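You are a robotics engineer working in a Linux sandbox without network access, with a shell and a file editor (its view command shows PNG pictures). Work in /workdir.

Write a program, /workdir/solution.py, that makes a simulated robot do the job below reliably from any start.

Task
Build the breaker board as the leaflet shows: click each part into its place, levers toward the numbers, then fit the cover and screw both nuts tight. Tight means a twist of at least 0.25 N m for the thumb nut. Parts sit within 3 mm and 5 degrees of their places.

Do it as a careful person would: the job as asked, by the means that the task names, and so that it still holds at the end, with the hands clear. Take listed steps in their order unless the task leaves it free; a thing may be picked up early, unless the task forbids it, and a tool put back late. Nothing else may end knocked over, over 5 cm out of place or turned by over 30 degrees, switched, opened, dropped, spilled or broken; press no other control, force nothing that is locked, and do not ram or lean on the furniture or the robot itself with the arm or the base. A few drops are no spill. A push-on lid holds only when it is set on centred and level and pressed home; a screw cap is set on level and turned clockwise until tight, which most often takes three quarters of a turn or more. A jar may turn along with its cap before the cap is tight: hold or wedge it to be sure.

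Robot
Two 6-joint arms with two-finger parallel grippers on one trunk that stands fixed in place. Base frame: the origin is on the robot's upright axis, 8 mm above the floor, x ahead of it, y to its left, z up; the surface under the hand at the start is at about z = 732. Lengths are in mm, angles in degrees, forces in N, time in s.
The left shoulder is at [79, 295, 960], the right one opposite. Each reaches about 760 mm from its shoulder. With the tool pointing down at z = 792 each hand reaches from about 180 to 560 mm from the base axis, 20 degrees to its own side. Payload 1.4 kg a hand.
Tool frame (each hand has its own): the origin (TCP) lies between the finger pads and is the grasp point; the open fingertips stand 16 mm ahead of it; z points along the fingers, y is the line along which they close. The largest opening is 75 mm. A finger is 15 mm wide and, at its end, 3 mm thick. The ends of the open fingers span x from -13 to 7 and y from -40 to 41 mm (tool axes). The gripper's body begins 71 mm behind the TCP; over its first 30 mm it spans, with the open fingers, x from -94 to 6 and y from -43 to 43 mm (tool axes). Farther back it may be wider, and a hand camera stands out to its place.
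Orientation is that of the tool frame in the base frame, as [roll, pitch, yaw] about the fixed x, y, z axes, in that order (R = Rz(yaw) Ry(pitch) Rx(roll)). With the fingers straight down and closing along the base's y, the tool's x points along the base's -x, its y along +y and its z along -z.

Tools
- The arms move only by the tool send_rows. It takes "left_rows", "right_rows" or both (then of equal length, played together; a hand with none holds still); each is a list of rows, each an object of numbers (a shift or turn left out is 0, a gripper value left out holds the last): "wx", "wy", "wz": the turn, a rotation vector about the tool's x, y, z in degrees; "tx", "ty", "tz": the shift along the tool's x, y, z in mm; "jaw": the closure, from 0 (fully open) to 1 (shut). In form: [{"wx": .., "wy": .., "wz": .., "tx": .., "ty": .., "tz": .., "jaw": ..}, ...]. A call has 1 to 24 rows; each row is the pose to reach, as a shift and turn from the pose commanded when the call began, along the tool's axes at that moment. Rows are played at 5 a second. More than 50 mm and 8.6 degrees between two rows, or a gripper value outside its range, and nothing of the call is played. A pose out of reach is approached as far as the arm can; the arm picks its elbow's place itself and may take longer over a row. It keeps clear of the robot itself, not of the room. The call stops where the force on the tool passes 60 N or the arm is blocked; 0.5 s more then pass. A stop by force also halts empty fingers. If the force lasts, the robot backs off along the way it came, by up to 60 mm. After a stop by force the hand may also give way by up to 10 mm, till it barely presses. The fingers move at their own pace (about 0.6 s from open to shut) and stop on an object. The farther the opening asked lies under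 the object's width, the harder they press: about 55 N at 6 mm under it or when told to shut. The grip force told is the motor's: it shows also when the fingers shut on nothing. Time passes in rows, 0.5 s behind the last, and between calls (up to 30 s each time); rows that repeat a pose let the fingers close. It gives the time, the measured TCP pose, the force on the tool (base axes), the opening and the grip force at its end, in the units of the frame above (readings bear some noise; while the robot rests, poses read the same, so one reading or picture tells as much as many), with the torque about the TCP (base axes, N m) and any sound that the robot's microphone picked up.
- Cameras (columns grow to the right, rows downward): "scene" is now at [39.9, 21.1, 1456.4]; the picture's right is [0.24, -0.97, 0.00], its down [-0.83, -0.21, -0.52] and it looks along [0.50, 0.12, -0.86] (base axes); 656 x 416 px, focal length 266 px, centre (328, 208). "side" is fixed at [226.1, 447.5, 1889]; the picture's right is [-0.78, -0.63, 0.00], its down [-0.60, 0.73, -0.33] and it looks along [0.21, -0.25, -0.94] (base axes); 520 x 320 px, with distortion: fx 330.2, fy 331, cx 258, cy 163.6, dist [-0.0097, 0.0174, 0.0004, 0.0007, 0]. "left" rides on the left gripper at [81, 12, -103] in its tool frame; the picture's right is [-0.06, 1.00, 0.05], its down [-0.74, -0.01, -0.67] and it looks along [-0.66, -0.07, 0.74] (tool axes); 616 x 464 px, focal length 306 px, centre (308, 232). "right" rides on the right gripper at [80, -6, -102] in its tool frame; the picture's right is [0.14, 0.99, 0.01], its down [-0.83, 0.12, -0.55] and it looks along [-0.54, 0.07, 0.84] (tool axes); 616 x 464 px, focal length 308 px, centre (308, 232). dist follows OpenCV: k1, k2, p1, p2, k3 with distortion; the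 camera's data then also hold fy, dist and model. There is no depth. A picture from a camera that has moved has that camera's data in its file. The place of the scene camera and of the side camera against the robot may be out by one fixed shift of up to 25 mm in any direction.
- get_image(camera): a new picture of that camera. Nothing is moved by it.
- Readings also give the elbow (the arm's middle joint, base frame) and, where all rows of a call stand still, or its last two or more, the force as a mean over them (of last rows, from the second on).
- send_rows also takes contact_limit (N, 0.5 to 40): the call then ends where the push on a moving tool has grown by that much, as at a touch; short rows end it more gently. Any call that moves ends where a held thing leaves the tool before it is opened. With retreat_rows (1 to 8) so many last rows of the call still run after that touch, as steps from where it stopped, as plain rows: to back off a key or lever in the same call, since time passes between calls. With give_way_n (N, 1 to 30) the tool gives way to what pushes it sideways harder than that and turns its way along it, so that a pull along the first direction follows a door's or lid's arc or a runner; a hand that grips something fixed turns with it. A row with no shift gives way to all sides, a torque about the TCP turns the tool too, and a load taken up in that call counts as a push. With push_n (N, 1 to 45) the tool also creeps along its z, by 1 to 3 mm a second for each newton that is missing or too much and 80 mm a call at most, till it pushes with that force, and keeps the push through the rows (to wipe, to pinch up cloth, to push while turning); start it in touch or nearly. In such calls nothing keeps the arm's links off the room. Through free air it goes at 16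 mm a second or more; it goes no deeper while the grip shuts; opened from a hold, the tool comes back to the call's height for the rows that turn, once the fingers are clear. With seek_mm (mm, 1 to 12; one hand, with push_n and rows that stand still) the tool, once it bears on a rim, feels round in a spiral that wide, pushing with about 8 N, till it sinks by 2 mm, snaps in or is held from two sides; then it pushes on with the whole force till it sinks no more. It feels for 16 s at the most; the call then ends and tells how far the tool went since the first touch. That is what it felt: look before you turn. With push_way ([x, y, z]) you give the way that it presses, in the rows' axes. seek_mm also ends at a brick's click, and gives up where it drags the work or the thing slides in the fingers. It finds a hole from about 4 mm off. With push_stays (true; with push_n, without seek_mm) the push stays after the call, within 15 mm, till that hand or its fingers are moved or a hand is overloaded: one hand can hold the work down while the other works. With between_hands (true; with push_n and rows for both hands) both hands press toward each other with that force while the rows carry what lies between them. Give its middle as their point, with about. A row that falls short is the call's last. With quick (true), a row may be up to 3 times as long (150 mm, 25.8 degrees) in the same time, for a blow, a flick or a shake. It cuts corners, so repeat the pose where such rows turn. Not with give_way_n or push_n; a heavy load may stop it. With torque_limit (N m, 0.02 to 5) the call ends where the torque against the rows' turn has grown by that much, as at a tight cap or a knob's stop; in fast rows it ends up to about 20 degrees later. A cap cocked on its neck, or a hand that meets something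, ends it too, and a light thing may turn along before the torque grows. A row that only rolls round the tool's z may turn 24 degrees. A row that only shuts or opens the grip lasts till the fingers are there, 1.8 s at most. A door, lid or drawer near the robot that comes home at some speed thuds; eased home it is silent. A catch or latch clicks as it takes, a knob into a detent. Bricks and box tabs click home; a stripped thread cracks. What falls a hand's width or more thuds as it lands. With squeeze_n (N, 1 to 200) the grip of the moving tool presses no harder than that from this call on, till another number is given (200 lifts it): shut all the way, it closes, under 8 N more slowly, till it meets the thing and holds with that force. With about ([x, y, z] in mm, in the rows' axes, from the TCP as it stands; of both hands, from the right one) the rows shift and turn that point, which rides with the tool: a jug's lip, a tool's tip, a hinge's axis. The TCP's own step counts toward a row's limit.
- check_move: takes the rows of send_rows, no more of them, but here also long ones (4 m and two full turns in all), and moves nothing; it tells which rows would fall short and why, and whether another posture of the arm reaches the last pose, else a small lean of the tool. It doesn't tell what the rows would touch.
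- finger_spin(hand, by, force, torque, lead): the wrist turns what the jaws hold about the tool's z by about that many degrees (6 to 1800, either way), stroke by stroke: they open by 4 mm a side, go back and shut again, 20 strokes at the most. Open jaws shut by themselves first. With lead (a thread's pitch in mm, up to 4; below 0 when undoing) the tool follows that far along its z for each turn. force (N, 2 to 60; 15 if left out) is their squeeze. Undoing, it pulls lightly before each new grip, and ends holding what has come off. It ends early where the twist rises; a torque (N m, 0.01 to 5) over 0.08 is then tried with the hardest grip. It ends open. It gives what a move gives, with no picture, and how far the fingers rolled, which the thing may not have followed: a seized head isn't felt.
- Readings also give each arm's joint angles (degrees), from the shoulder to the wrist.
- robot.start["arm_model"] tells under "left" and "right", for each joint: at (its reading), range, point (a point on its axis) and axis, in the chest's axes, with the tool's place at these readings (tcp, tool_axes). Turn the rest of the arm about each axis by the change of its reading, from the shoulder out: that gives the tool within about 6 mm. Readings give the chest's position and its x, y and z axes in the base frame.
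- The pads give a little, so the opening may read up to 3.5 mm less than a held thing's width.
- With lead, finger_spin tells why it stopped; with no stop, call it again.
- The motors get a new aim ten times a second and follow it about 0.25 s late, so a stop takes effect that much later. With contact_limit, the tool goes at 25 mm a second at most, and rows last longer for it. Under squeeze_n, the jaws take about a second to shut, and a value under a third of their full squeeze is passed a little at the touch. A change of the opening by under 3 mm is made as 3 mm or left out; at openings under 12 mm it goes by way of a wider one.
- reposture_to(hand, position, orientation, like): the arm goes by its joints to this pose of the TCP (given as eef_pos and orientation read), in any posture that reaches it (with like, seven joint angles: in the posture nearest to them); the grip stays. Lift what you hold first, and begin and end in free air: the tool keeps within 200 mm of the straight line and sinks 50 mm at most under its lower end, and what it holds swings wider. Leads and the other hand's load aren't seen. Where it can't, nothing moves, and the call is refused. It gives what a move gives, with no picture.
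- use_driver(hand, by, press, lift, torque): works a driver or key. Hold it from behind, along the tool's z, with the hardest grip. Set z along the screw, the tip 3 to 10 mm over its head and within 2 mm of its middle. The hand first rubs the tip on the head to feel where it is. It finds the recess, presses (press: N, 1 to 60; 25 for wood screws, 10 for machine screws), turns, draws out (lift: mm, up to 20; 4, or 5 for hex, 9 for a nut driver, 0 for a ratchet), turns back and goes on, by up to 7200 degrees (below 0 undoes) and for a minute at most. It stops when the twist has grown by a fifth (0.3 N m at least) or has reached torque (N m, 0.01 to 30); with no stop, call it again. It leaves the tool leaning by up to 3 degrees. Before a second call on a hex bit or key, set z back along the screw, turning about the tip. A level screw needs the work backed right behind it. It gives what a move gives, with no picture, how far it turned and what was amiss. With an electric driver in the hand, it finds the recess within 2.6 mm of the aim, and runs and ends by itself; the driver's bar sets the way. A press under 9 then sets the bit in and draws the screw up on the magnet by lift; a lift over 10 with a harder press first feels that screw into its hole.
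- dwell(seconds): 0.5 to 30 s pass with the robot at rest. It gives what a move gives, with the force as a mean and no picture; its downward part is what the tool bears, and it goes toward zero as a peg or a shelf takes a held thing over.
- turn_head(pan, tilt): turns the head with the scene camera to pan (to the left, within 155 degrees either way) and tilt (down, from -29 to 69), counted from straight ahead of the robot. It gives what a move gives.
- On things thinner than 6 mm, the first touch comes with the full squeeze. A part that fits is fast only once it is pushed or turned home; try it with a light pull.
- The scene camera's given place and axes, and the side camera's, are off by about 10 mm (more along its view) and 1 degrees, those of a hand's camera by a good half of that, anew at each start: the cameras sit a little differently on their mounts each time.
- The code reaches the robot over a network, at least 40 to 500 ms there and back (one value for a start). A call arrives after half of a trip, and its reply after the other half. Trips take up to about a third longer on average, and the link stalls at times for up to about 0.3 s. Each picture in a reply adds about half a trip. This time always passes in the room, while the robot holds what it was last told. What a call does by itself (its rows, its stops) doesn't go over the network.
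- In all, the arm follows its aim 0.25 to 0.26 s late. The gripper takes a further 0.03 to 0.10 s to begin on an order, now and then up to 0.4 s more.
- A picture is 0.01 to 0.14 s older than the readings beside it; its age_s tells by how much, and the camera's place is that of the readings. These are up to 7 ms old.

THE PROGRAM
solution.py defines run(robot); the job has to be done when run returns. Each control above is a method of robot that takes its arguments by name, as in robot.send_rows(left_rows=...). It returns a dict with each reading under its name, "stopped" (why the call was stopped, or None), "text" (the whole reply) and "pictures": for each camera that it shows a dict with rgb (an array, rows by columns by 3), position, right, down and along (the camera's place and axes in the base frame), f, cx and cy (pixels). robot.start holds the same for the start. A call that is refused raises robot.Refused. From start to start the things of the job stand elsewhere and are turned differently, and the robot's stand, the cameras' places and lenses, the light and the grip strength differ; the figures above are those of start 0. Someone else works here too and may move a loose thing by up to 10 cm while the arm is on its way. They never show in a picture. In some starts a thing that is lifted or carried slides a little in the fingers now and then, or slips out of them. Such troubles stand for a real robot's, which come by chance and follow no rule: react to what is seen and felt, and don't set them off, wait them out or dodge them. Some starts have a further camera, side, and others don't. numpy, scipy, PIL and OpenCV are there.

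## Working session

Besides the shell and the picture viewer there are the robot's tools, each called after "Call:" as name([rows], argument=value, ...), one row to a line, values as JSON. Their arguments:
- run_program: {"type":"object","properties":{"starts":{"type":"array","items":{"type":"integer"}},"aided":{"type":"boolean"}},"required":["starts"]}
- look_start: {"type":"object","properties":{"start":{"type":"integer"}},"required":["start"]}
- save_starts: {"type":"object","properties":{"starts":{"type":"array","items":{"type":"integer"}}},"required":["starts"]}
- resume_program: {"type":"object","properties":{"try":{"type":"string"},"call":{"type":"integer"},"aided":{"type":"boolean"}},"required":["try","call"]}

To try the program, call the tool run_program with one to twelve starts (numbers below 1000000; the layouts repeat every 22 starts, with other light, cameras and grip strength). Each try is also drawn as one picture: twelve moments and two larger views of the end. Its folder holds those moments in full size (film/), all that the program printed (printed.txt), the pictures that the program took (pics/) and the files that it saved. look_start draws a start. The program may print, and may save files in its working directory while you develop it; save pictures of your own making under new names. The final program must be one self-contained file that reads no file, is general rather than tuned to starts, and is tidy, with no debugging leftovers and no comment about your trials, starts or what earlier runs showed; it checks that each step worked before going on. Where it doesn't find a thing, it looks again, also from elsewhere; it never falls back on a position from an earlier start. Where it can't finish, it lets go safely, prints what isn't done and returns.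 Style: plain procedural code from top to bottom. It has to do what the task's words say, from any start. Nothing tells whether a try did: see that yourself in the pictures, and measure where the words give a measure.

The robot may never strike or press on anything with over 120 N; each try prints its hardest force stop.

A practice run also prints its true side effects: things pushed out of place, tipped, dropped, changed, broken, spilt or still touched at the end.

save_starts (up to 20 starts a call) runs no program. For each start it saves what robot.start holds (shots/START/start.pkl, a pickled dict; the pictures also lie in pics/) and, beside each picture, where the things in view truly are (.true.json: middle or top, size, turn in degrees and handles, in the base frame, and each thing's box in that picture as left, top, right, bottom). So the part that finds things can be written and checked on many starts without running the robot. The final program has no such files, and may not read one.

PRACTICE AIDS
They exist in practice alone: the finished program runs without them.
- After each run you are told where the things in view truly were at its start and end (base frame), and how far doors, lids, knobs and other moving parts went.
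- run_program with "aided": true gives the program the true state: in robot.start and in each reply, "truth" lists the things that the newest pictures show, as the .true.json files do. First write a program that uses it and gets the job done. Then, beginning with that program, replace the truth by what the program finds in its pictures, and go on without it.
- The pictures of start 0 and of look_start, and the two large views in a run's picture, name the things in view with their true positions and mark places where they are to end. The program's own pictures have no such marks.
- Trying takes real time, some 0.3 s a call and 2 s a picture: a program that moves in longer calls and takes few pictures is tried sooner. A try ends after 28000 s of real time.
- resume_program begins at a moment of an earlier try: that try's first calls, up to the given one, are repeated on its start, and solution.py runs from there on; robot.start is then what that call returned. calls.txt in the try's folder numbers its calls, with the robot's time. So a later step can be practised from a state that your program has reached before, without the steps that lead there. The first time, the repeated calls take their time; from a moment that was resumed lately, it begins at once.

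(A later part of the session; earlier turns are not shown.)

View /workdir/v/m0.png

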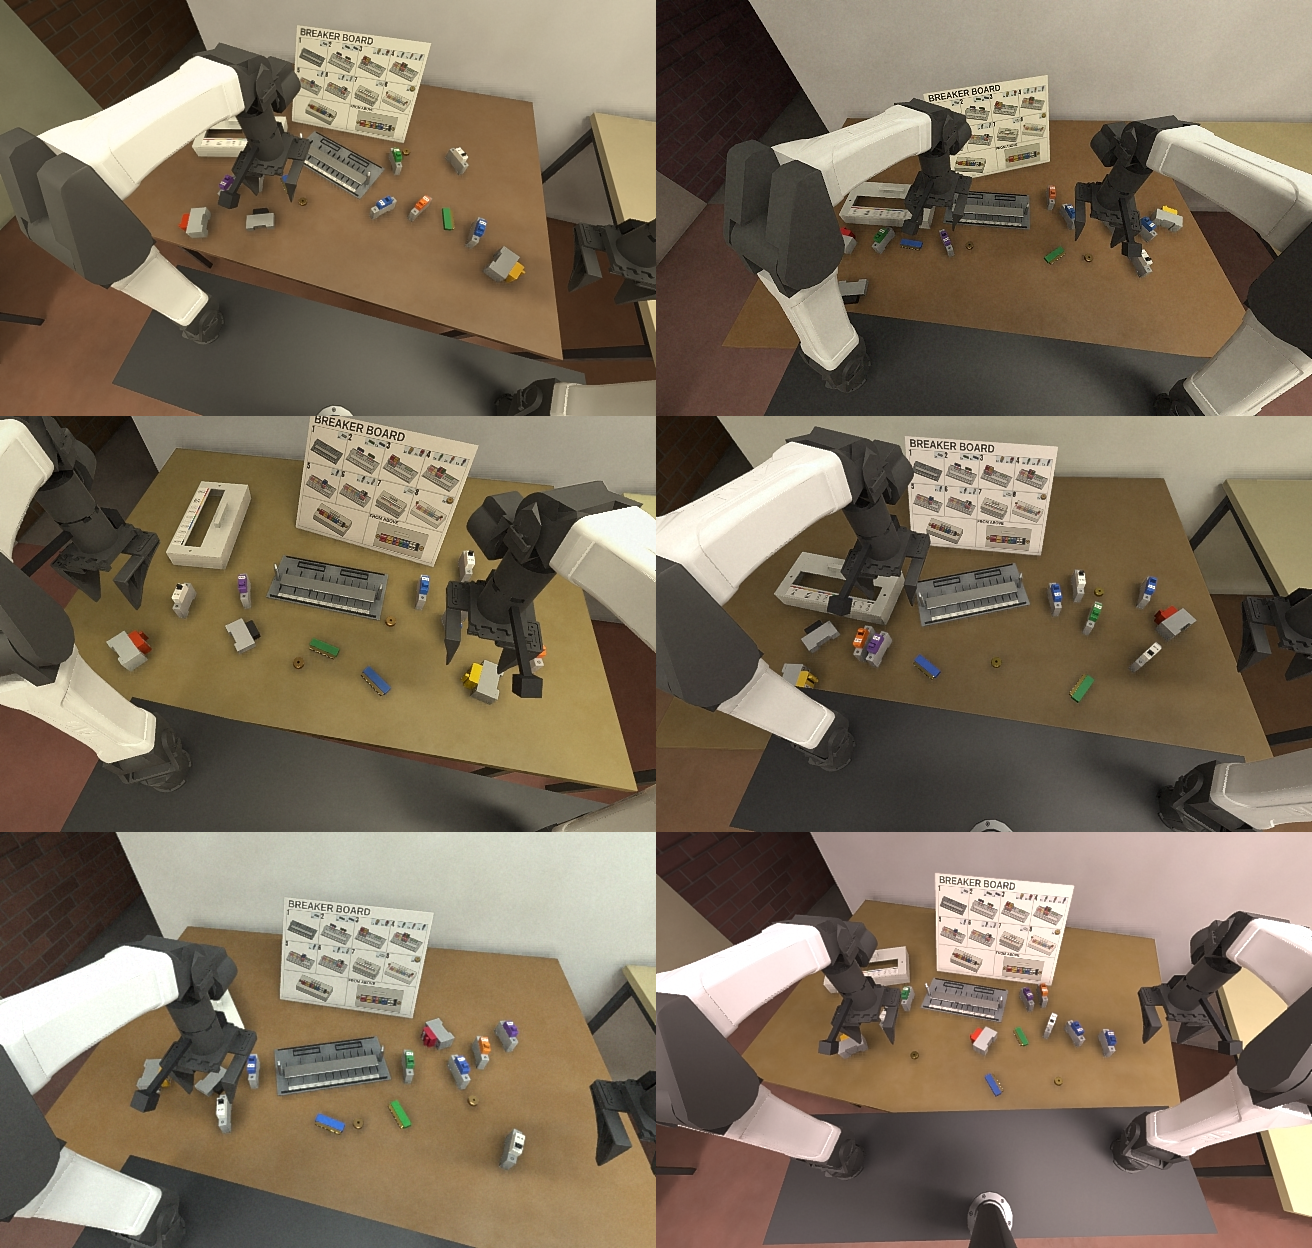

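```bash
cd /workdir; sed -n 231,410p /tmp/all.txt | sed 's/circuit breaker//; s/breaker board //; s/  */ /g' | awk '{print}' | cut -c1-70
```

```text
 main switch [262, 534, 757] [36, 76, 70] 140 90 [739, 775] 
 neutral bar [324, 154, 744] [67, 11, 27] 65 90 [739, 750] 
 plug [308, 305, 773] [17, 76, 70] -94 0 [739, 808] 
 plug [537, -148, 773] [17, 76, 70] 114 0 [739, 808] 
 stove [565, -396, 773] [17, 76, 70] 88 0 [739, 808] 
 surge arrester [676, -115, 773] [17, 76, 70] 108 0 [739, 808] 
 thumb nut [446, -84, 746] [24, 23, 14] 80 0 [739, 753] 
 thumb nut [545, -274, 746] [24, 23, 14] 6 0 [739, 753] 
start 14 16 4
 blanking module [316, 304, 754] [17, 74, 59] -112 90 [746, 762] 
 back plate [525, 42, 778] [279, 139, 66] -80 0 [746, 811] 
 cover [579, 375, 777] [279, 139, 63] -88 0 [746, 809] 
 earth bar [381, -153, 751] [65, 11, 26] -167 90 [745, 757] 
 earth leakage unit [314, -514, 763] [35, 74, 68] -162 90 [745, 781] 
 geyser [450, -289, 779] [17, 74, 68] -94 0 [746, 813] 
 light [441, 314, 779] [17, 74, 68] 84 0 [746, 813] 
 light [557, -453, 779] [17, 74, 68] -51 0 [746, 813] 
 main switch [378, 542, 763] [35, 74, 68] 23 90 [745, 781] 
 neutral bar [259, -286, 751] [65, 11, 26] -78 90 [745, 757] 
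 plug [392, -329, 779] [17, 74, 68] -111 0 [746, 813] 
 plug [598, -275, 779] [17, 74, 68] -124 0 [746, 813] 
 stove [354, 147, 779] [17, 74, 68] -113 0 [746, 813] 
 surge arrester [500, -207, 779] [17, 74, 68] 63 0 [746, 813] 
 thumb nut [311, -193, 752] [23, 22, 14] -148 0 [745, 759] 
 thumb nut [361, 27, 752] [23, 22, 14] -136 0 [745, 759] 
start 15 16 4
 blanking module [589, 410, 745] [17, 77, 61] 175 90 [737, 754] 
 back plate [557, -38, 771] [288, 144, 68] -89 0 [737, 805] 
 cover [824, 353, 769] [288, 144, 65] 68 0 [737, 802] 
 earth bar [239, -234, 742] [67, 12, 27] -35 90 [737, 748] 
 earth leakage unit [333, 439, 755] [36, 77, 70] -130 90 [737, 773] 
 geyser [421, -461, 772] [17, 77, 70] 57 0 [737, 807] 
 light [382, 143, 772] [17, 77, 70] -72 0 [737, 807] 
 light [541, -305, 772] [17, 77, 70] 97 0 [737, 807] 
 main switch [675, -434, 755] [36, 77, 70] -28 90 [737, 773] 
 neutral bar [424, -79, 742] [67, 12, 27] -98 90 [737, 748] 
 plug [399, -329, 772] [17, 77, 70] 43 0 [737, 807] 
 plug [480, -241, 772] [17, 77, 70] 57 0 [737, 807] 
 stove [526, 259, 772] [17, 77, 70] -121 0 [737, 807] 
 surge arrester [509, -431, 772] [17, 77, 70] -106 0 [737, 807] 
 thumb nut [364, -191, 744] [24, 23, 14] -123 0 [737, 751] 
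 thumb nut [426, 17, 744] [24, 23, 14] -20 0 [737, 751] 
start 16 16 4
 blanking module [400, 335, 750] [18, 79, 63] -33 90 [742, 759] 
 back plate [598, 75, 776] [295, 148, 70] -79 0 [741, 811] 
 cover [718, 394, 775] [295, 148, 67] -110 0 [741, 808] 
 earth bar [444, 158, 747] [69, 12, 28] -147 90 [741, 753] 
 earth leakage unit [417, 558, 760] [37, 79, 72] 168 90 [742, 779] 
 geyser [478, -170, 777] [18, 79, 72] -89 0 [742, 813] 
 light [492, 453, 777] [18, 79, 72] 80 0 [742, 813] 
 light [506, -115, 777] [18, 79, 72] -90 0 [742, 813] 
 main switch [347, -267, 760] [37, 79, 72] -130 90 [742, 779] 
 neutral bar [390, -19, 747] [69, 12, 28] 151 90 [741, 753] 
 plug [468, -285, 777] [18, 79, 72] -82 0 [742, 813] 
 plug [653, -236, 777] [18, 79, 72] -75 0 [742, 813] 
 stove [428, 218, 777] [18, 79, 72] -72 0 [742, 813] 
 surge arrester [483, -210, 777] [18, 79, 72] 83 0 [742, 813] 
 thumb nut [328, -137, 749] [25, 23, 15] 79 0 [741, 756] 
 thumb nut [445, 45, 749] [25, 23, 15] 67 0 [741, 756] 
start 17 16 4
 blanking module [619, 207, 743] [17, 75, 60] -58 90 [735, 751] 
 back plate [548, 10, 768] [282, 141, 67] -100 0 [735, 801] 
 cover [533, 500, 767] [282, 141, 64] 180 0 [735, 799] 
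 earth bar [507, -469, 740] [66, 11, 26] 140 90 [735, 746] 
 earth leakage unit [380, 361, 752] [36, 75, 69] 116 90 [735, 770] 
 geyser [421, -342, 769] [17, 75, 69] 30 0 [735, 803] 
 light [333, -378, 769] [17, 75, 69] -103 0 [735, 803] 
 light [588, -403, 769] [17, 75, 69] -75 0 [735, 803] 
 main switch [396, -171, 752] [36, 75, 69] 29 90 [735, 770] 
 neutral bar [331, 206, 740] [66, 11, 26] -164 90 [735, 746] 
 plug [516, -237, 769] [17, 75, 69] -94 0 [735, 803] 
 plug [569, -298, 769] [17, 75, 69] 106 0 [735, 803] 
 stove [495, 282, 769] [17, 75, 69] -75 0 [735, 803] 
 surge arrester [522, 198, 769] [17, 75, 69] -99 0 [735, 803] 
 thumb nut [358, -39, 742] [24, 22, 14] 136 0 [735, 749] 
 thumb nut [686, 18, 742] [24, 22, 14] -78 0 [735, 749] 
start 18 16 4
 blanking module [419, 128, 758] [19, 85, 68] 62 90 [748, 767] 
 back plate [528, -106, 786] [319, 160, 76] -92 0 [748, 824] 
 cover [732, 274, 785] [319, 160, 72] 75 0 [748, 821] 
 earth bar [303, -181, 755] [75, 13, 30] -59 90 [748, 761] 
 earth leakage unit [462, 315, 769] [40, 85, 78] 123 90 [748, 789] 
 geyser [433, -303, 787] [19, 85, 78] -107 0 [748, 826] 
 light [548, -555, 787] [19, 85, 78] -104 0 [748, 826] 
 light [555, 136, 787] [19, 85, 78] -107 0 [748, 826] 
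 main switch [256, -332, 769] [40, 85, 78] -161 90 [748, 789] 
 neutral bar [390, -84, 755] [75, 13, 30] -95 90 [748, 761] 
 plug [466, -575, 787] [19, 85, 78] -131 0 [748, 826] 
 plug [481, 201, 787] [19, 85, 78] -106 0 [748, 826] 
 stove [452, -368, 787] [19, 85, 78] -123 0 [748, 826] 
 surge arrester [392, -437, 787] [19, 85, 78] -144 0 [748, 826] 
 thumb nut [318, -20, 756] [27, 25, 16] -13 0 [748, 764] 
 thumb nut [398, 50, 756] [27, 25, 16] -159 0 [748, 764] 
start 19 16 4
 blanking module [322, 145, 750] [18, 82, 66] 50 90 [741, 759] 
 back plate [525, 39, 777] [308, 154, 73] -99 0 [741, 814] 
 cover [665, 446, 776] [308, 154, 70] 109 0 [741, 811] 
 earth bar [367, -26, 747] [72, 12, 29] 127 90 [741, 753] 
 earth leakage unit [375, -350, 760] [39, 82, 75] 52 90 [741, 780] 
 geyser [649, -312, 778] [18, 82, 75] 94 0 [741, 816] 
 light [475, -294, 778] [18, 82, 75] -47 0 [741, 816] 
 light [577, -189, 778] [18, 82, 75] -89 0 [741, 816] 
 main switch [410, 453, 760] [39, 82, 75] -61 90 [741, 780] 
 neutral bar [345, 56, 747] [72, 12, 29] 178 90 [741, 753] 
 plug [466, -214, 778] [18, 82, 75] -112 0 [741, 816] 
 plug [521, -438, 778] [18, 82, 75] 59 0 [741, 816] 
 stove [505, 286, 778] [18, 82, 75] 85 0 [741, 816] 
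 surge arrester [553, 222, 778] [18, 82, 75] 82 0 [741, 816] 
 thumb nut [300, 244, 748] [26, 24, 15] -168 0 [741, 756] 
 thumb nut [665, -16, 748] [26, 24, 15] 1 0 [741, 756] 
start 20 16 4
 blanking module [469, 282, 754] [18, 83, 66] 77 90 [745, 763] 
 back plate [585, -99, 782] [312, 156, 74] -116 0 [745, 819] 
 cover [681, 226, 780] [312, 156, 71] -111 0 [745, 816] 
 earth bar [447, 57, 751] [73, 12, 29] 127 90 [745, 757] 
 earth leakage unit [692, -478, 765] [39, 83, 76] -139 90 [745, 784] 
 geyser [436, -388, 783] [18, 83, 76] 39 0 [745, 821] 
 light [536, -434, 783] [18, 83, 76] 88 0 [745, 821] 
 light [563, -301, 783] [18, 83, 76] 86 0 [745, 821] 
 main switch [370, 211, 765] [39, 83, 76] -7 90 [745, 784] 
 neutral bar [328, -46, 751] [73, 12, 29] -146 90 [745, 757] 
 plug [483, -505, 783] [18, 83, 76] 101 0 [745, 821] 
 plug [493, 150, 783] [18, 83, 76] 83 0 [745, 821] 
 stove [474, 210, 783] [18, 83, 76] -96 0 [745, 821] 
 surge arrester [443, -327, 783] [18, 83, 76] 35 0 [745, 821] 
 thumb nut [401, 395, 753] [26, 25, 16] -154 0 [745, 761] 
 thumb nut [436, -91, 753] [26, 25, 16] 45 0 [745, 761] 
start 21 16 4
 blanking module [304, 179, 755] [17, 74, 59] -126 90 [747, 763] 
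 back plate [605, 108, 780] [278, 139, 66] -70 0 [747, 813] 
 cover [696, 473, 778] [278, 139, 63] -93 0 [747, 810] 
 earth bar [401, 163, 752] [65, 11, 26] 43 90 [747, 758] 
 earth leakage unit [472, -407, 764] [35, 74, 68] -158 90 [747, 782] 
 geyser [508, -284, 781] [17, 74, 68] 61 0 [747, 815] 
 light [506, 354, 781] [17, 74, 68] -110 0 [747, 815] 
 light [641, -172, 781] [17, 74, 68] -69 0 [747, 815] 
 main switch [463, 531, 764] [35, 74, 68] -58 90 [747, 782] 
 neutral bar [389, 50, 752] [65, 11, 26] -80 90 [747, 758] 
 plug [472, -124, 781] [17, 74, 68] -93 0 [747, 815] 
 plug [550, 409, 781] [17, 74, 68] -92 0 [747, 815] 
 stove [492, -173, 781] [17, 74, 68] 114 0 [747, 815] 
 surge arrester [585, -87, 781] [17, 74, 68] -96 0 [747, 815] 
 thumb nut [357, -57, 754] [23, 22, 14] 166 0 [747, 761] 
 thumb nut [553, 485, 754] [23, 22, 14] -159 0 [747, 761] 
start 22 16 4
 blanking module [375, 338, 741] [18, 82, 65] 19 90 [732, 750] 
 back plate [649, 169, 768] [307, 153, 73] -113 0 [732, 804] 
 cover [671, 523, 767] [307, 153, 69] -78 0 [732, 801] 
 earth bar [513, -215, 738] [72, 12, 29] 7 90 [732, 744] 
 earth leakage unit [390, -365, 751] [39, 82, 75] -120 90 [732, 770] 
 geyser [685, -30, 769] [18, 82, 75] -68 0 [732, 806] 
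 light [512, 394, 769] [18, 82, 75] -76 0 [732, 806] 
 light [733, -229, 769] [18, 82, 75] -55 0 [732, 806] 
 main switch [309, 524, 751] [39, 82, 75] 109 90 [732, 770] 
 neutral bar [518, 301, 738] [72, 12, 29] -141 90 [732, 744] 
 plug [476, -285, 769] [18, 82, 75] -104 0 [732, 806] 
 plug [493, -17, 769] [18, 82, 75] 44 0 [732, 806] 
 stove [519, -126, 769] [18, 82, 75] -123 0 [732, 806] 
 surge arrester [449, 470, 769] [18, 82, 75] 79 0 [732, 806] 
 thumb nut [465, 230, 739] [26, 24, 15] -37 0 [732, 747] 
 thumb nut [748, -63, 739] [26, 24, 15] -169 0 [732, 747] 
start 23 16 4
 blanking module [234, 434, 741] [17, 76, 61] -169 90 [732, 749] 
 back plate [562, 89, 766] [287, 143, 68] -88 0 [732, 800] 
 cover [529, 414, 765] [287, 143, 65] -88 0 [732, 797] 
 earth bar [411, -133, 738] [67, 11, 27] -49 90 [732, 744] 
 earth leakage unit [586, -500, 750] [36, 76, 70] -19 90 [732, 768] 
 geyser [395, 393, 767] [17, 76, 70] -108 0 [732, 802] 
 light [411, -370, 767] [17, 76, 70] -72 0 [732, 802] 
 light [529, -319, 767] [17, 76, 70] -62 0 [732, 802] 
 main switch [384, 523, 750] [36, 76, 70] -8 90 [732, 768] 
 neutral bar [396, 311, 738] [67, 11, 27] -93 90 [732, 744] 
 plug [528, -409, 767] [17, 76, 70] 125 0 [732, 802] 
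 plug [549, -179, 767] [17, 76, 70] -66 0 [732, 802] 
 stove [621, -122, 767] [17, 76, 70] -88 0 [732, 802] 
 surge arrester [408, 199, 767] [17, 76, 70] 122 0 [732, 802] 
 thumb nut [413, 129, 739] [24, 23, 14] -9 0 [732, 747] 
 thumb nut [414, -232, 739] [24, 23, 14] 173 0 [732, 747] 
```

Call:
look_start(start=2)

```text
clock: 0.0
left_eef_pos: [278.5, 442.8, 1022.2]
left_orientation: [-179.5, -0.2, -179.3]
left_wrist_force: [-0.6, 0.6, 0.1]
left_torque: [-0.01, -0.02, 0.0]
left_finger_gap: 75.0
left_grip_force: 0.1
left_joint angles: [-28.9, 7.0, 0.0, 87.6, 85.9, 89.7, -28.2]
left_elbow: [106.1, 325.0, 1221.9]
right_eef_pos: [296.0, -151.6, 1003.7]
right_orientation: [178.9, -0.3, -179.6]
right_wrist_force: [1.4, -0.6, -0.2]
right_torque: [0.0, -0.01, 0.02]
right_finger_gap: 75.0
right_grip_force: 0.0
right_joint angles: [27.4, 9.8, 0.0, 88.5, 81.4, 88.9, 27.0]
right_elbow: [118.0, -270.0, 1220.0]
chest position: [-0.1, -0.1, 960.0]
chest axes: [[1.0, 0.0, 0.0], [0.0, 1.0, 0.0], [0.0, 0.0, 1.0]]
head pan, tilt: [12.0, 58.5]
pictures: runs/003_start2/pics/000_scene.png, runs/003_start2/pics/000_right.png, runs/003_start2/pics/000_left.png, runs/003_start2/pics/000_side.png
```

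View /workdir/runs/003_start2/pics/000_scene.png

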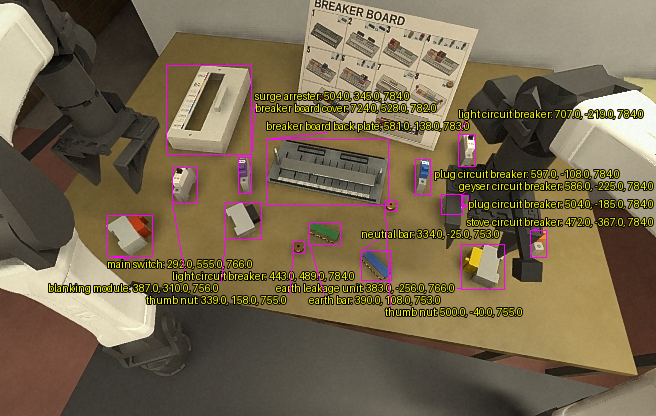

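```bash
cd /workdir; python3 -c "
import cv2,numpy as np,pickle
for s in [0,1,2,3,22,23]:
    d=pickle.load(open(f'shots/{s}/start.pkl','rb'))
    print(s,d['head pan, tilt'],d['left_eef_pos'],d['right_eef_pos'])
    from scipy.spatial.transform import Rotation as R
    for h in ('left','right'):
        Rt=R.from_euler('xyz',d[h+'_orientation'],degrees=True).as_matrix()
        p=d['pictures'][h]
        print('  ',h,np.round(Rt.T@(p['position']-d[h+'_eef_pos']),1),np.round(Rt.T@p['along'],2),np.round(Rt.T@p['right'],2),p['f'],p['cx'],p['cy'],p['rgb'].shape,p.get('dist'))
    p=d['pictures']['scene'];print('   ',p['position'],p['f'],p['cx'],p['cy'],p.get('dist'))
im=cv2.imread('shots/2/pics/000_scene.png')[0:210,250:490]
cv2.imwrite('v/a.png',cv2.resize(im,None,fx=4.5,fy=4.5,interpolation=cv2.INTER_CUBIC))
"; pip list 2>/dev/null | head -50; which gcc g++ cc clang
```

```text
0 [13.8, 59.0] [322.8, 226.7, 1004.0] [289.2, -413.8, 953.0]
   left [  82.    10.6 -102.6] [-0.67 -0.07  0.74] [-0.06  1.    0.05] 306.4 308.0 232.0 (464, 616, 3) None
   right [  79.1   -7.2 -101.2] [-0.54  0.07  0.84] [0.14 0.99 0.01] 307.9 308.0 232.0 (464, 616, 3) None
    [  39.9   21.1 1456.4] 266.4 328.0 208.0 None
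1 [7.5, 55.6] [354.4, 181.0, 954.8] [355.5, -168.8, 953.3]
   left [  76.6   11.6 -100.2] [-0.68 -0.04  0.73] [-0.08  1.   -0.02] 309.7 308.0 232.0 (464, 616, 3) None
   right [ 83.8  -6.9 -99.6] [-0.67  0.04  0.74] [ 0.02  1.   -0.04] 348.5 308.0 232.0 (464, 616, 3) None
    [  47.4   12.4 1461.8] 251.1 328.0 208.0 None
2 [12.0, 58.5] [278.5, 442.8, 1022.2] [296.0, -151.6, 1003.7]
   left [  84.9   13.3 -100.1] [-0.66 -0.05  0.75] [-0.05  1.    0.02] 318.6 308.0 232.0 (464, 616, 3) None
   right [ 76.7 -11.3 -99.5] [-0.66  0.11  0.75] [ 0.14  0.99 -0.02] 340.1 308.0 232.0 (464, 616, 3) None
    [  41.2   18.6 1457.1] 327.4 328.0 208.0 None
3 [9.6, 60.6] [316.7, 240.6, 999.1] [288.1, -424.0, 966.7]
   left [  86.9    4.4 -101.7] [-0.65  0.    0.76] [-0.05  1.   -0.04] 324.2 308.0 232.0 (464, 616, 3) None
   right [ 77.5  -3.2 -98.1] [-0.56  0.06  0.82] [0.13 0.99 0.01] 288.4 308.0 232.0 (464, 616, 3) None
    [  38.4   14.2 1453.8] 308.0 328.0 208.0 None
22 [8.4, 49.8] [269.6, 576.9, 958.7] [291.1, -416.1, 954.8]
   left [  81.8    6.9 -102.4] [-0.56 -0.11  0.82] [-0.2   0.98 -0.  ] 281.6 308.0 232.0 (464, 616, 3) None
   right [  79.1  -11.9 -103.6] [-0.67  0.1   0.74] [ 0.09  0.99 -0.05] 326.0 308.0 232.0 (464, 616, 3) None
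    [  56.    15.  1471.7] 287.0 328.0 208.0 None
23 [11.2, 60.8] [292.4, 161.4, 1014.3] [336.7, -509.4, 954.4]
   left [  82.7    2.1 -101.7] [-0.63 -0.02  0.78] [-0.09  0.99 -0.05] 282.7 308.0 232.0 (464, 616, 3) None
   right [ 76.6 -10.7 -99.3] [-0.54  0.01  0.84] [ 0.01  1.   -0.01] 282.0 308.0 232.0 (464, 616, 3) None
    [  37.7   16.5 1453.6] 262.6 328.0 208.0 Nonewhich: no gcc in (/usr/local/sbin:/usr/local/bin:/usr/sbin:/usr/bin:/sbin:/bin)
which: no g++ in (/usr/local/sbin:/usr/local/bin:/usr/sbin:/usr/bin:/sbin:/bin)
which: no cc in (/usr/local/sbin:/usr/local/bin:/usr/sbin:/usr/bin:/sbin:/bin)
which: no clang in (/usr/local/sbin:/usr/local/bin:/usr/sbin:/usr/bin:/sbin:/bin)
```

View /workdir/v/a.png

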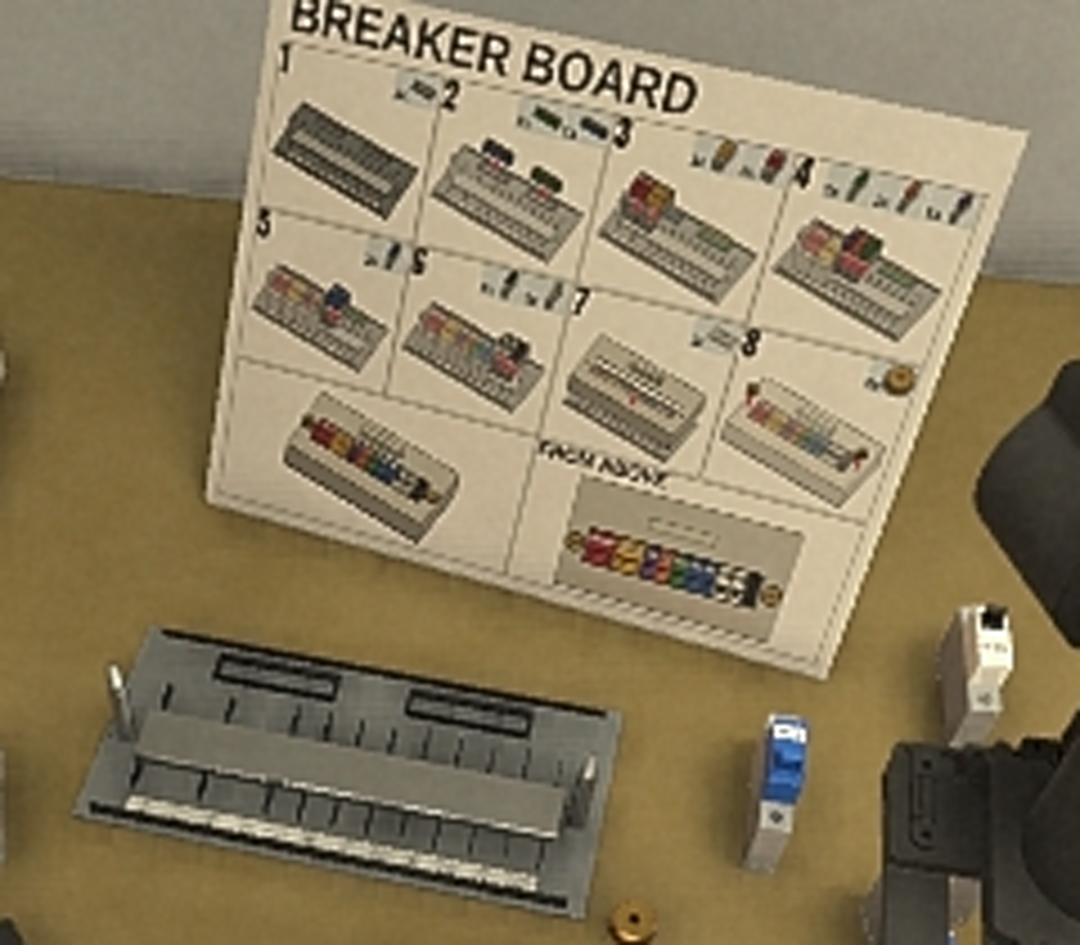

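```bash
mkdir -p /workdir/dev; cd /workdir; cat > dev/base0.py <<'EOF'
import time, pickle
import numpy as np, cv2
from scipy.spatial.transform import Rotation as Rot

def rv(v): return cv2.Rodrigues(np.asarray(v,float))[0]
def logr(R): return Rot.from_matrix(R).as_rotvec()
def TT(R,p):
    T=np.eye(4); T[:3,:3]=R; T[:3,3]=p; return T
def inv(T): return TT(T[:3,:3].T,-T[:3,:3].T@T[:3,3])
def Rz(a): return rv([0,0,np.radians(a)])
def Ry(a): return rv([0,np.radians(a),0])
def Rx(a): return rv([np.radians(a),0,0])
DOWN=np.diag([-1.,1,-1])
def tool(p,yaw=0,tilt=0,roll=0): return TT(Rz(yaw)@Ry(-tilt)@DOWN@Rz(roll),p)
class S: pass
LOG=[]
def note(kind,r,**kw):
    S.last=dict(getattr(S,'last',{}),**r)
    LOG.append(dict(kind=kind,r={k:v for k,v in r.items() if k!='pictures'},**kw))
    return r
def pose(h,r=None):
    r=r or S.last
    return TT(Rot.from_euler('xyz',r[h+'_orientation'],degrees=True).as_matrix(),r[h+'_eef_pos'])
def row(T0,T,jaw=None):
    D=inv(T0)@T; w=np.degrees(logr(D[:3,:3]))
    d=dict(wx=w[0],wy=w[1],wz=w[2],tx=D[0,3],ty=D[1,3],tz=D[2,3])
    if jaw is not None: d['jaw']=jaw
    return {k:float(v) for k,v in d.items()}
def interp(A,B,s): return TT(A[:3,:3]@rv(s*logr(A[:3,:3].T@B[:3,:3])),A[:3,3]*(1-s)+B[:3,3]*s)
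def init(robot):
    S.robot=robot; note('start',robot.start); S.cmd={h:pose(h) for h in('left','right')}
def go(h,T,step=30,astep=7,jaw=None,hold=0,**kw):
    A=S.cmd[h]
    n=int(max(1,np.ceil(np.linalg.norm(T[:3,3]-A[:3,3])/step),np.ceil(np.degrees(np.linalg.norm(logr(A[:3,:3].T@T[:3,:3])))/astep)))
    P=[interp(A,T,(i+1)/n) for i in range(n)]+[T]*hold
    for i in range(0,len(P),24):
        t=time.time()
        r=S.robot.send_rows(**{h+'_rows':[row(S.cmd[h],X,jaw) for X in P[i:i+24]]},**kw)
        S.cmd[h]=P[i:i+24][-1]
        note('move',r,h=h,cmd=S.cmd[h].copy())
        E=pose(h); 
        print('go',h,'t=%.1f'%r['clock'],'real %.2f'%(time.time()-t),'pos',np.round(E[:3,3],1),'err',np.round(E[:3,3]-S.cmd[h][:3,3],1),np.round(np.degrees(logr(E[:3,:3]@S.cmd[h][:3,:3].T)),1),'F',r[h+'_wrist_force'],'gap',r[h+'_finger_gap'],r['stopped'],list(r.get('pictures',{}).keys()))
        if r['stopped']:
            print(r['text']); S.cmd[h]=pose(h); break
    return r
def shot(c,name=''):
    t=time.time()
    r=S.robot.get_image(camera=c); p=dict(r['pictures'][c])
    note('shot',r,cam=c,pic=p,name=name,last={k:v for k,v in S.last.items() if k!='pictures'})
    print('shot',c,name,'%.2f'%(time.time()-t))
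    return p
def save(): pickle.dump(LOG,open('log.pkl','wb'))
EOF
cat dev/base0.py > solution.py; cat >> solution.py <<'EOF'
def run(robot):
    import os,sys
    print(os.getcwd(),os.cpu_count(),sys.version)
    t=time.time(); a=np.random.rand(1000,1000); b=a@a; print('mm',time.time()-t)
    init(robot)
    try:
        r=go('left',tool([430,150,900],-20,10)); print(r['text']); print(r.keys())
        shot('left'); print(LOG[-1]['r'])
        go('left',tool([520,140,860],-15,10)); shot('left')
        go('left',tool([520,140,830],-15,10)); shot('left')
        go('left',tool([520,190,830],-15,10)); shot('left')
        go('left',tool([520,190,830],-70,0)); shot('left')
        go('left',tool([520,120,830],-70,0)); shot('left')
        go('left',tool([520,120,900],-20,20)); shot('left')
        go('left',tool([640,120,900],-10,30)); shot('left'); shot('scene')
        go('left',tool([650,200,900],-10,30)); shot('left')
        go('left',tool([650,50,900],-10,30)); shot('left')
        go('left',tool([660,50,1000],-10,35)); shot('left')
        go('left',tool([670,200,1000],-10,35)); shot('left')
        print(robot.check_move(left_rows=[dict(tx=-200)]))
    finally: save()
EOF
```

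```text
(no output)
```

Call:
run_program(starts=[4], aided=true)

```text
start 4: the program ran to its end; ended at 28 s after 26 calls; force stops 0; side effects: none; picture: runs/004_start4/film.png
truly, at the start (base frame, mm): breaker board back plate middle [519.0, 139.0, 778.0], turned -67.0 degrees; breaker board cover middle [619.0, 536.0, 776.0], turned -140.0 degrees; main switch middle [669.0, -117.0, 762.0], turned 125.0 degrees; earth leakage unit middle [374.0, 548.0, 762.0], turned -74.0 degrees; surge arrester middle [710.0, -307.0, 779.0], turned -70.0 degrees; stove circuit breaker middle [635.0, -236.0, 779.0], turned -82.0 degrees; geyser circuit breaker middle [546.0, -55.0, 779.0], turned -80.0 degrees; plug circuit breaker middle [441.0, 318.0, 779.0], turned 108.0 degrees; plug circuit breaker middle [560.0, -181.0, 779.0], turned -66.0 degrees; light circuit breaker middle [316.0, 339.0, 779.0], turned 113.0 degrees; light circuit breaker middle [384.0, -289.0, 779.0], turned -106.0 degrees; blanking module middle [396.0, 406.0, 752.0], turned -108.0 degrees; neutral bar middle [354.0, 102.0, 750.0], turned -99.0 degrees; earth bar middle [416.0, -51.0, 750.0], turned -144.0 degrees; thumb nut middle [492.0, -219.0, 751.0], turned 37.0 degrees; thumb nut middle [371.0, 38.0, 751.0], turned 3.0 degrees
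truly, at the end (base frame, mm): breaker board back plate middle [519.0, 139.0, 778.0], turned -67.0 degrees; breaker board cover middle [619.0, 536.0, 776.0], turned -140.0 degrees; main switch middle [669.0, -117.0, 762.0], turned 125.0 degrees; earth leakage unit middle [374.0, 548.0, 762.0], turned -74.0 degrees; surge arrester middle [710.0, -307.0, 779.0], turned -70.0 degrees; stove circuit breaker middle [635.0, -236.0, 779.0], turned -82.0 degrees; geyser circuit breaker middle [546.0, -55.0, 779.0], turned -80.0 degrees; plug circuit breaker middle [441.0, 318.0, 779.0], turned 108.0 degrees; plug circuit breaker middle [560.0, -181.0, 779.0], turned -66.0 degrees; light circuit breaker middle [316.0, 339.0, 779.0], turned 113.0 degrees; light circuit breaker middle [384.0, -289.0, 779.0], turned -106.0 degrees; blanking module middle [396.0, 406.0, 752.0], turned -108.0 degrees; neutral bar middle [354.0, 102.0, 750.0], turned -99.0 degrees; earth bar middle [416.0, -51.0, 750.0], turned -144.0 degrees; thumb nut middle [492.0, -219.0, 751.0], turned 37.0 degrees; thumb nut middle [371.0, 38.0, 751.0], turned 3.0 degrees
at pose from this posture; short by 200.0 mm and 0.0 degrees; no clear posture reaches the last pose from here)", 'truth': [{'name': 'breaker board back plate', 'centre': [519.0, 139.0, 778.0], 'size': [287.0, 143.0, 68.0], 'yaw': -67.0, 'tilt': 0, 'foot_top_z': [744.0, 812.0]}, {'name': 'breaker board cover', 'centre': [619.0, 536.0, 776.0], 'size': [287.0, 143.0, 65.0], 'yaw': -140.0, 'tilt': 0, 'foot_top_z': [744.0, 809.0]}, {'name': 'main switch', 'centre': [669.0, -117.0, 762.0], 'size': [36.0, 77.0, 70.0], 'yaw': 125.0, 'tilt': 90, 'foot_top_z': [744.0, 780.0]}, {'name': 'earth leakage unit', 'centre': [374.0, 548.0, 762.0], 'size': [36.0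, 77.0, 70.0], 'yaw': -74.0, 'tilt': 90, 'foot_top_z': [744.0, 780.0]}, {'name': 'surge arrester', 'centre': [710.0, -307.0, 779.0], 'size': [17.0, 77.0, 70.0], 'yaw': -70.0, 'tilt': 0, 'foot_top_z': [744.0, 814.0]}, {'name': 'stove circuit breaker', 'centre': [635.0, -236.0, 779.0], 'size': [17.0, 77.0, 70.0], 'yaw': -82.0, 'tilt': 0, 'foot_top_z': [744.0, 814.0]}, {'name': 'geyser circuit breaker', 'centre': [546.0, -55.0, 779.0], 'size': [17.0, 77.0, 70.0], 'yaw': -80.0, 'tilt': 0, 'foot_top_z': [744.0, 814.0]}, {'name': 'plug circuit breaker', 'centre': [441.0, 318.0, 779.0], 'size': [17.0, 77.0, 70.0], 'yaw': 108.0, 'tilt': 0, 'foot_top_z': [744.0, 814.0]}, {'name': 'plug circuit breaker', 'centre': [560.0, -181.0, 779.0], 'size': [17.0, 77.0, 70.0], 'yaw': -66.0, 'tilt': 0, 'foot_top_z': [744.0, 814.0]}, {'name': 'light circuit breaker', 'centre': [316.0, 339.0, 779.0], 'size': [17.0, 77.0, 70.0], 'yaw': 113.0, 'tilt': 0, 'foot_top_z': [744.0, 814.0]}, {'name': 'light circuit breaker', 'centre': [384.0, -289.0, 779.0], 'size': [17.0, 77.0, 70.0], 'yaw': -106.0, 'tilt': 0, 'foot_top_z': [744.0, 814.0]}, {'name': 'blanking module', 'centre': [396.0, 406.0, 752.0], 'size': [17.0, 77.0, 61.0], 'yaw': -108.0, 'tilt': 90, 'foot_top_z': [744.0, 761.0]}, {'name': 'neutral bar', 'centre': [354.0, 102.0, 750.0], 'size': [67.0, 11.0, 27.0], 'yaw': -99.0, 'tilt': 90, 'foot_top_z': [744.0, 755.0]}, {'name': 'earth bar', 'centre': [416.0, -51.0, 750.0], 'size': [67.0, 11.0, 27.0], 'yaw': -144.0, 'tilt': 90, 'foot_top_z': [744.0, 755.0]}, {'name': 'thumb nut', 'centre': [492.0, -219.0, 751.0], 'size': [24.0, 23.0, 14.0], 'yaw': 37.0, 'tilt': 0, 'foot_top_z': [744.0, 758.0]}, {'name': 'thumb nut', 'centre': [371.0, 38.0, 751.0], 'size': [24.0, 23.0, 14.0], 'yaw': 3.0, 'tilt': 0, 'foot_top_z':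 [744.0, 758.0]}], 'pictures': {}}
```

```bash
cd /workdir; ls runs/004_start4 runs/004_start4/pics | head -60 | tr '\n' ' '; cut -c1-330 runs/004_start4/printed.txt | head -70; head -5 runs/004_start4/calls.txt | cut -c1-300
```

```text
runs/004_start4: calls.txt film film.png log.pkl pics printed.txt solution.py  runs/004_start4/pics: 000_left.json 000_left.png 000_right.json 000_right.png 000_scene.json 000_scene.png 000_side.json 000_side.png 002_left.json 002_left.png 004_left.json 004_left.png 007_left.json 007_left.png 009_left.json 009_left.png 012_left.json 012_left.png 014_left.json 014_left.png 017_left.json 017_left.png 019_left.json 019_left.png 020_scene.json 020_scene.png 022_left.json 022_left.png 024_left.json 024_left.png 027_left.json 027_left.png 029_left.json 029_left.png /workdir/runs/004_start4 2 3.13.15 (main, Aug  5 2026, 12:25:43) [GCC 15.3.0]
mm 0.04201865196228027
go left t=2.4 real 1.46 pos [421.9 153.  902.5] err [-8.1  3.   2.5] [-0.1  1.1  1.4] F [-6.6, 3.0, -1.9] gap 75.1 None []
clock: 2.4
left_eef_pos: [421.9, 153.0, 902.5]
left_orientation: [-179.5, 9.0, 161.5]
left_wrist_force: [-6.6, 3.0, -1.9]
left_torque: [0.01, 0.08, 0.01]
left_finger_gap: 75.1
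left_grip_force: 0.0
left_joint angles: [21.7, 28.9, 0.0, 85.0, 57.0, 90.0, 3.2]
left_elbow: [196.9, 245.0, 1191.0]
right_eef_pos: [308.4, -371.6, 962.2]
right_orientation: [179.8, -1.7, 179.1]
right_wrist_force: [-0.2, -0.4, 0.5]
right_torque: [0.02, 0.02, 0.02]
right_finger_gap: 75.1
right_grip_force: 0.1
right_joint angles: [-13.8, 8.1, 0.0, 100.3, 73.4, 90.2, -12.9]
right_elbow: [114.9, -314.0, 1221.0]
left joints allow a turn about the tool's z of: [120.0, -120.0]
chest position: [-0.1, -0.2, 959.9]
chest axes: [[1.0, 0.0, 0.0], [0.0, 1.0, 0.0], [0.0, 0.0, 1.0]]
head pan, tilt: [14.7, 51.5]
dict_keys(['stopped', 'text', 'clock', 'left_eef_pos', 'left_orientation', 'left_wrist_force', 'left_torque', 'left_finger_gap', 'left_grip_force', 'left_joint angles', 'left_elbow', 'right_eef_pos', 'right_orientation', 'right_wrist_force', 'right_torque', 'right_finger_gap', 'right_grip_force', 'right_joint angles', 'right_elb
shot left  0.67
{'stopped': None, 'text': 'taken', 'taken': '', 'truth': [{'name': 'breaker board back plate', 'centre': [519.0, 139.0, 778.0], 'size': [287.0, 143.0, 68.0], 'yaw': -67.0, 'tilt': 0, 'foot_top_z': [744.0, 812.0]}, {'name': 'breaker board cover', 'centre': [619.0, 536.0, 776.0], 'size': [287.0, 143.0, 65.0], 'yaw': -140.0, 'tilt'
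go left t=4.6 real 1.17 pos [522.  133.3 865.3] err [ 2.  -6.7  5.3] [-1.2 -2.  -1.5] F [-11.7, 3.6, -1.9] gap 75.1 None []
shot left  0.65
go left t=6.2 real 0.72 pos [515.3 135.5 845.8] err [-4.7 -4.5 15.8] [-0.6 -0.2 -1.4] F [-0.2, 0.3, 2.9] gap 75.1 None []
shot left  0.71
go left t=8.1 real 0.87 pos [510.9 192.  815.3] err [ -9.1   2.  -14.7] [0.9 3.1 1.2] F [12.6, -2.8, -1.1] gap 75.1 None []
shot left  0.62
go left t=11.3 real 1.69 pos [522.9 193.5 838.2] err [2.9 3.5 8.2] [-0.5 -1.5  1.7] F [-8.2, 3.0, -0.6] gap 75.1 None []
shot left  0.75
go left t=13.3 real 1.00 pos [529.6 118.6 836.6] err [ 9.6 -1.4  6.6] [-1.3 -2.7 -1. ] F [-9.5, 4.9, -1.1] gap 75.1 None []
shot left  0.61
go left t=16.4 real 1.54 pos [513.9 116.4 886.1] err [ -6.1  -3.6 -13.9] [ 0.8  2.7 -2.8] F [11.5, -5.1, 1.1] gap 75.1 None []
shot left  0.72
go left t=18.6 real 1.14 pos [609.3 114.7 905.6] err [-30.7  -5.3   5.6] [-0.2  1.4 -4.2] F [-8.3, 3.2, -1.4] gap 75.1 None []
shot left  0.62
shot scene  0.72
go left t=21.2 real 0.99 pos [618.5 203.7 881.8] err [-31.5   3.7 -18.2] [ 1.9  4.7 -0.7] F [12.7, -2.3, 0.8] gap 75.1 None []
shot left  0.60
go left t=23.0 real 0.85 pos [623.9 142.5 914. ] err [-26.1  92.5  14. ] [-0.5 -0.4 -4.2] F [-7.6, 2.4, -0.3] gap 75.1 None []
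shot left  0.60
go left t=24.6 real 0.75 pos [618.4 144.1 910.1] err [-41.6  94.1 -89.9] [ 0.9  6.3 -3.7] F [-1.4, 0.9, 0.3] gap 75.1 None []
shot left  0.70
go left t=27.2 real 1.46 pos [643.6 301.2 931.8] err [-26.4 101.2 -68.2] [ 2.2  2.7 -0.5] F [-10.7, 0.3, -0.7] gap 75.1 None []
shot left  0.62
{'stopped': None, 'text': "left hand would fall short: row 1 (row 1: the arm can't take that pose from this posture; short by 200.0 mm and 0.0 degrees; no clear posture reaches the last pose from here)", 'left hand would fall short': "row 1 (row 1: the arm can't take that pose from this posture; short by 200.0 mm and 0.0 degrees
1 2.4 s send_rows
2 2.7 s get_image
3 4.6 s send_rows
4 5.0 s get_image
5 6.2 s send_rows
```

```bash
cd /workdir; cat > dev/mont.py <<'EOF'
import sys,cv2,numpy as np
# usage: mont.py out cols scale [rot] files...
out,cols,sc=sys.argv[1],int(sys.argv[2]),float(sys.argv[3]); fs=sys.argv[4:]
rot=fs[0]=='rot'
if rot: fs=fs[1:]
ims=[]
for f in fs:
    im=cv2.imread(f)
    if rot and ('left' in f or 'right' in f): im=im[::-1,::-1].copy()
    im=cv2.resize(im,None,fx=sc,fy=sc,interpolation=cv2.INTER_AREA if sc<1 else cv2.INTER_CUBIC)
    cv2.putText(im,f.split('/')[-1][:-4],(4,14),0,0.5,(0,255,255),1); ims.append(im)
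H=max(i.shape[0] for i in ims);W=max(i.shape[1] for i in ims)
M=np.zeros((H*((len(ims)+cols-1)//cols),W*cols,3),np.uint8)
for k,i in enumerate(ims): M[k//cols*H:k//cols*H+i.shape[0],k%cols*W:k%cols*W+i.shape[1]]=i
cv2.imwrite(out,M)
EOF
P=runs/004_start4/pics; python3 dev/mont.py v/a.png 2 1 rot $P/004_left.png $P/009_left.png $P/012_left.png $P/014_left.png $P/019_left.png $P/022_left.png
```

```text
(no output)
```

View /workdir/v/a.png

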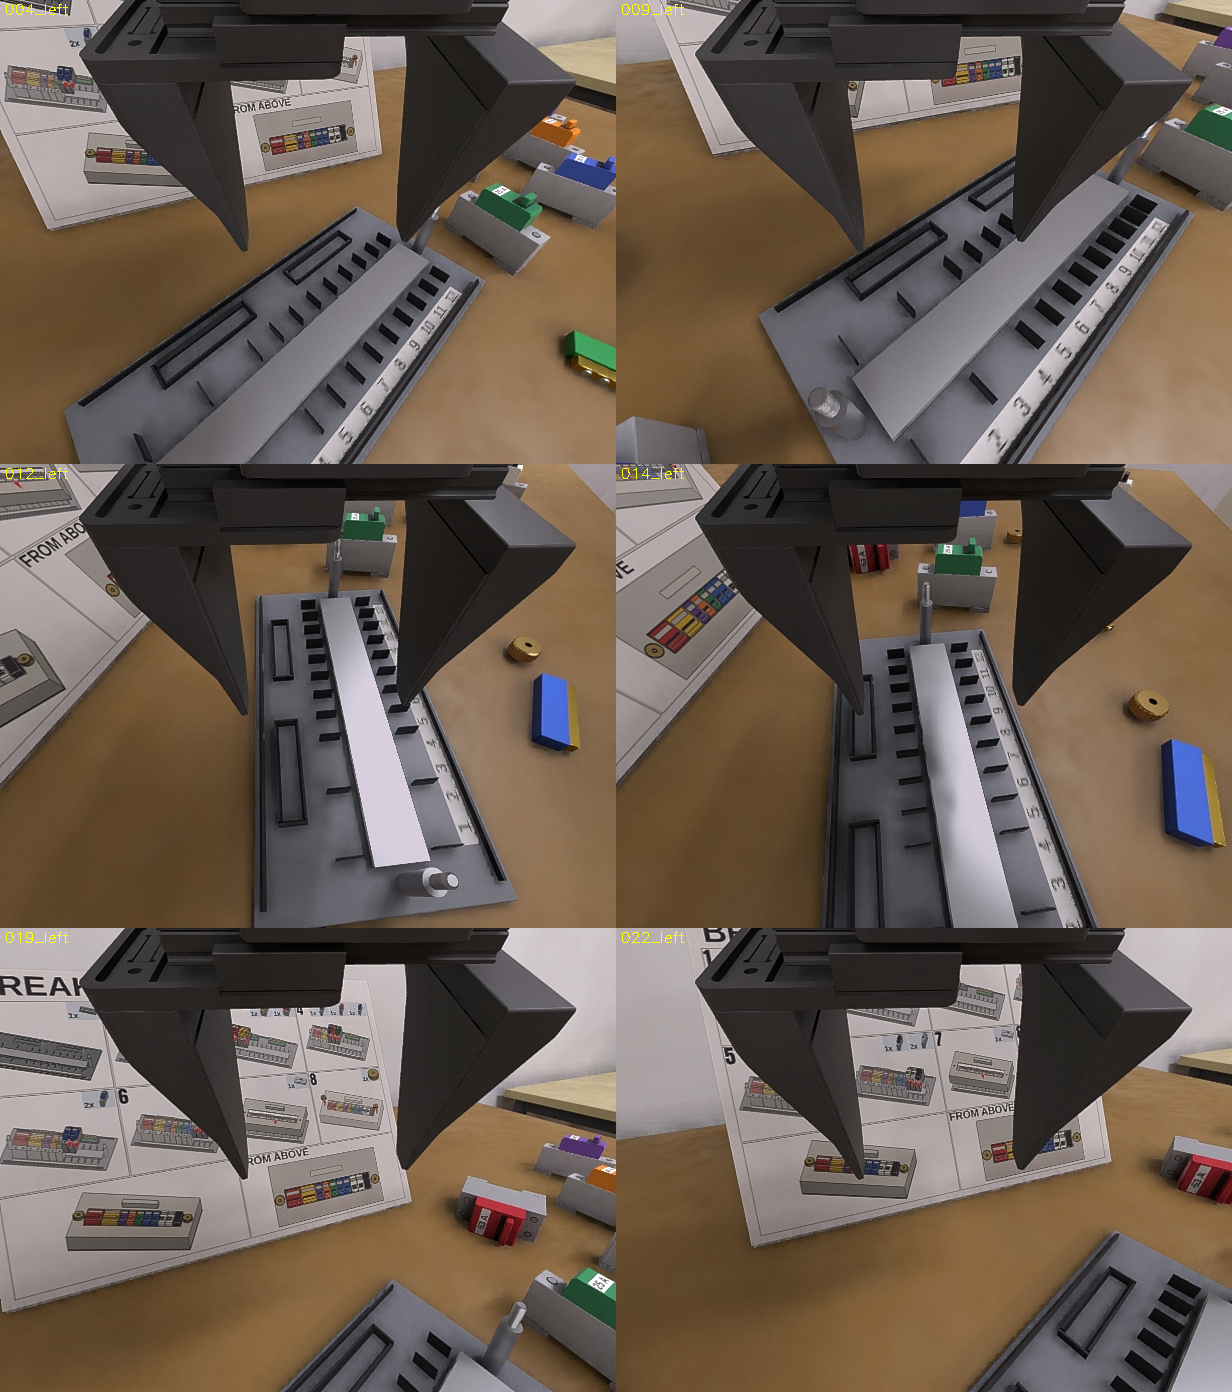

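```bash
cd /workdir; cat > /tmp/a.py <<'EOF'
import cv2,numpy as np
im=cv2.imread('shots/4/pics/000_scene.png')
src=np.float32([[284,66],[432,80],[414,186],[281,167]]); W,H=450,380
Hm=cv2.getPerspectiveTransform(src,np.float32([[0,0],[W,0],[W,H],[0,H]]))
ref=cv2.warpPerspective(im,Hm,(W,H),flags=cv2.INTER_CUBIC)
sift=cv2.SIFT_create(); k0,d0=sift.detectAndCompute(ref,None)
out=[]
for s in range(24):
    best=None
    for c in ('scene','side'):
        a=cv2.resize(cv2.imread(f'shots/{s}/pics/000_{c}.png'),None,fx=3,fy=3,interpolation=cv2.INTER_CUBIC)
        k,d=sift.detectAndCompute(a,None)
        m=[x for x,y in cv2.BFMatcher().knnMatch(d0,d,k=2) if x.distance<0.85*y.distance]
        if len(m)<8: continue
        Hh,inl=cv2.findHomography(np.float32([k[x.trainIdx].pt for x in m]),np.float32([k0[x.queryIdx].pt for x in m]),cv2.RANSAC,4)
        if Hh is not None and (best is None or inl.sum()>best[0]): best=(inl.sum(),cv2.warpPerspective(a,Hh,(W,H),flags=cv2.INTER_CUBIC))
    w=best[1]
    out.append(cv2.resize(np.hstack([w[50:150,115:225],w[275:375,240:430]]),None,fx=1.2,fy=1.2))
cv2.imwrite('v/a.png',np.vstack([np.hstack(out[i*4:i*4+4]) for i in range(6)]))
EOF
python3 /tmp/a.py
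```

```text
(no output)
```

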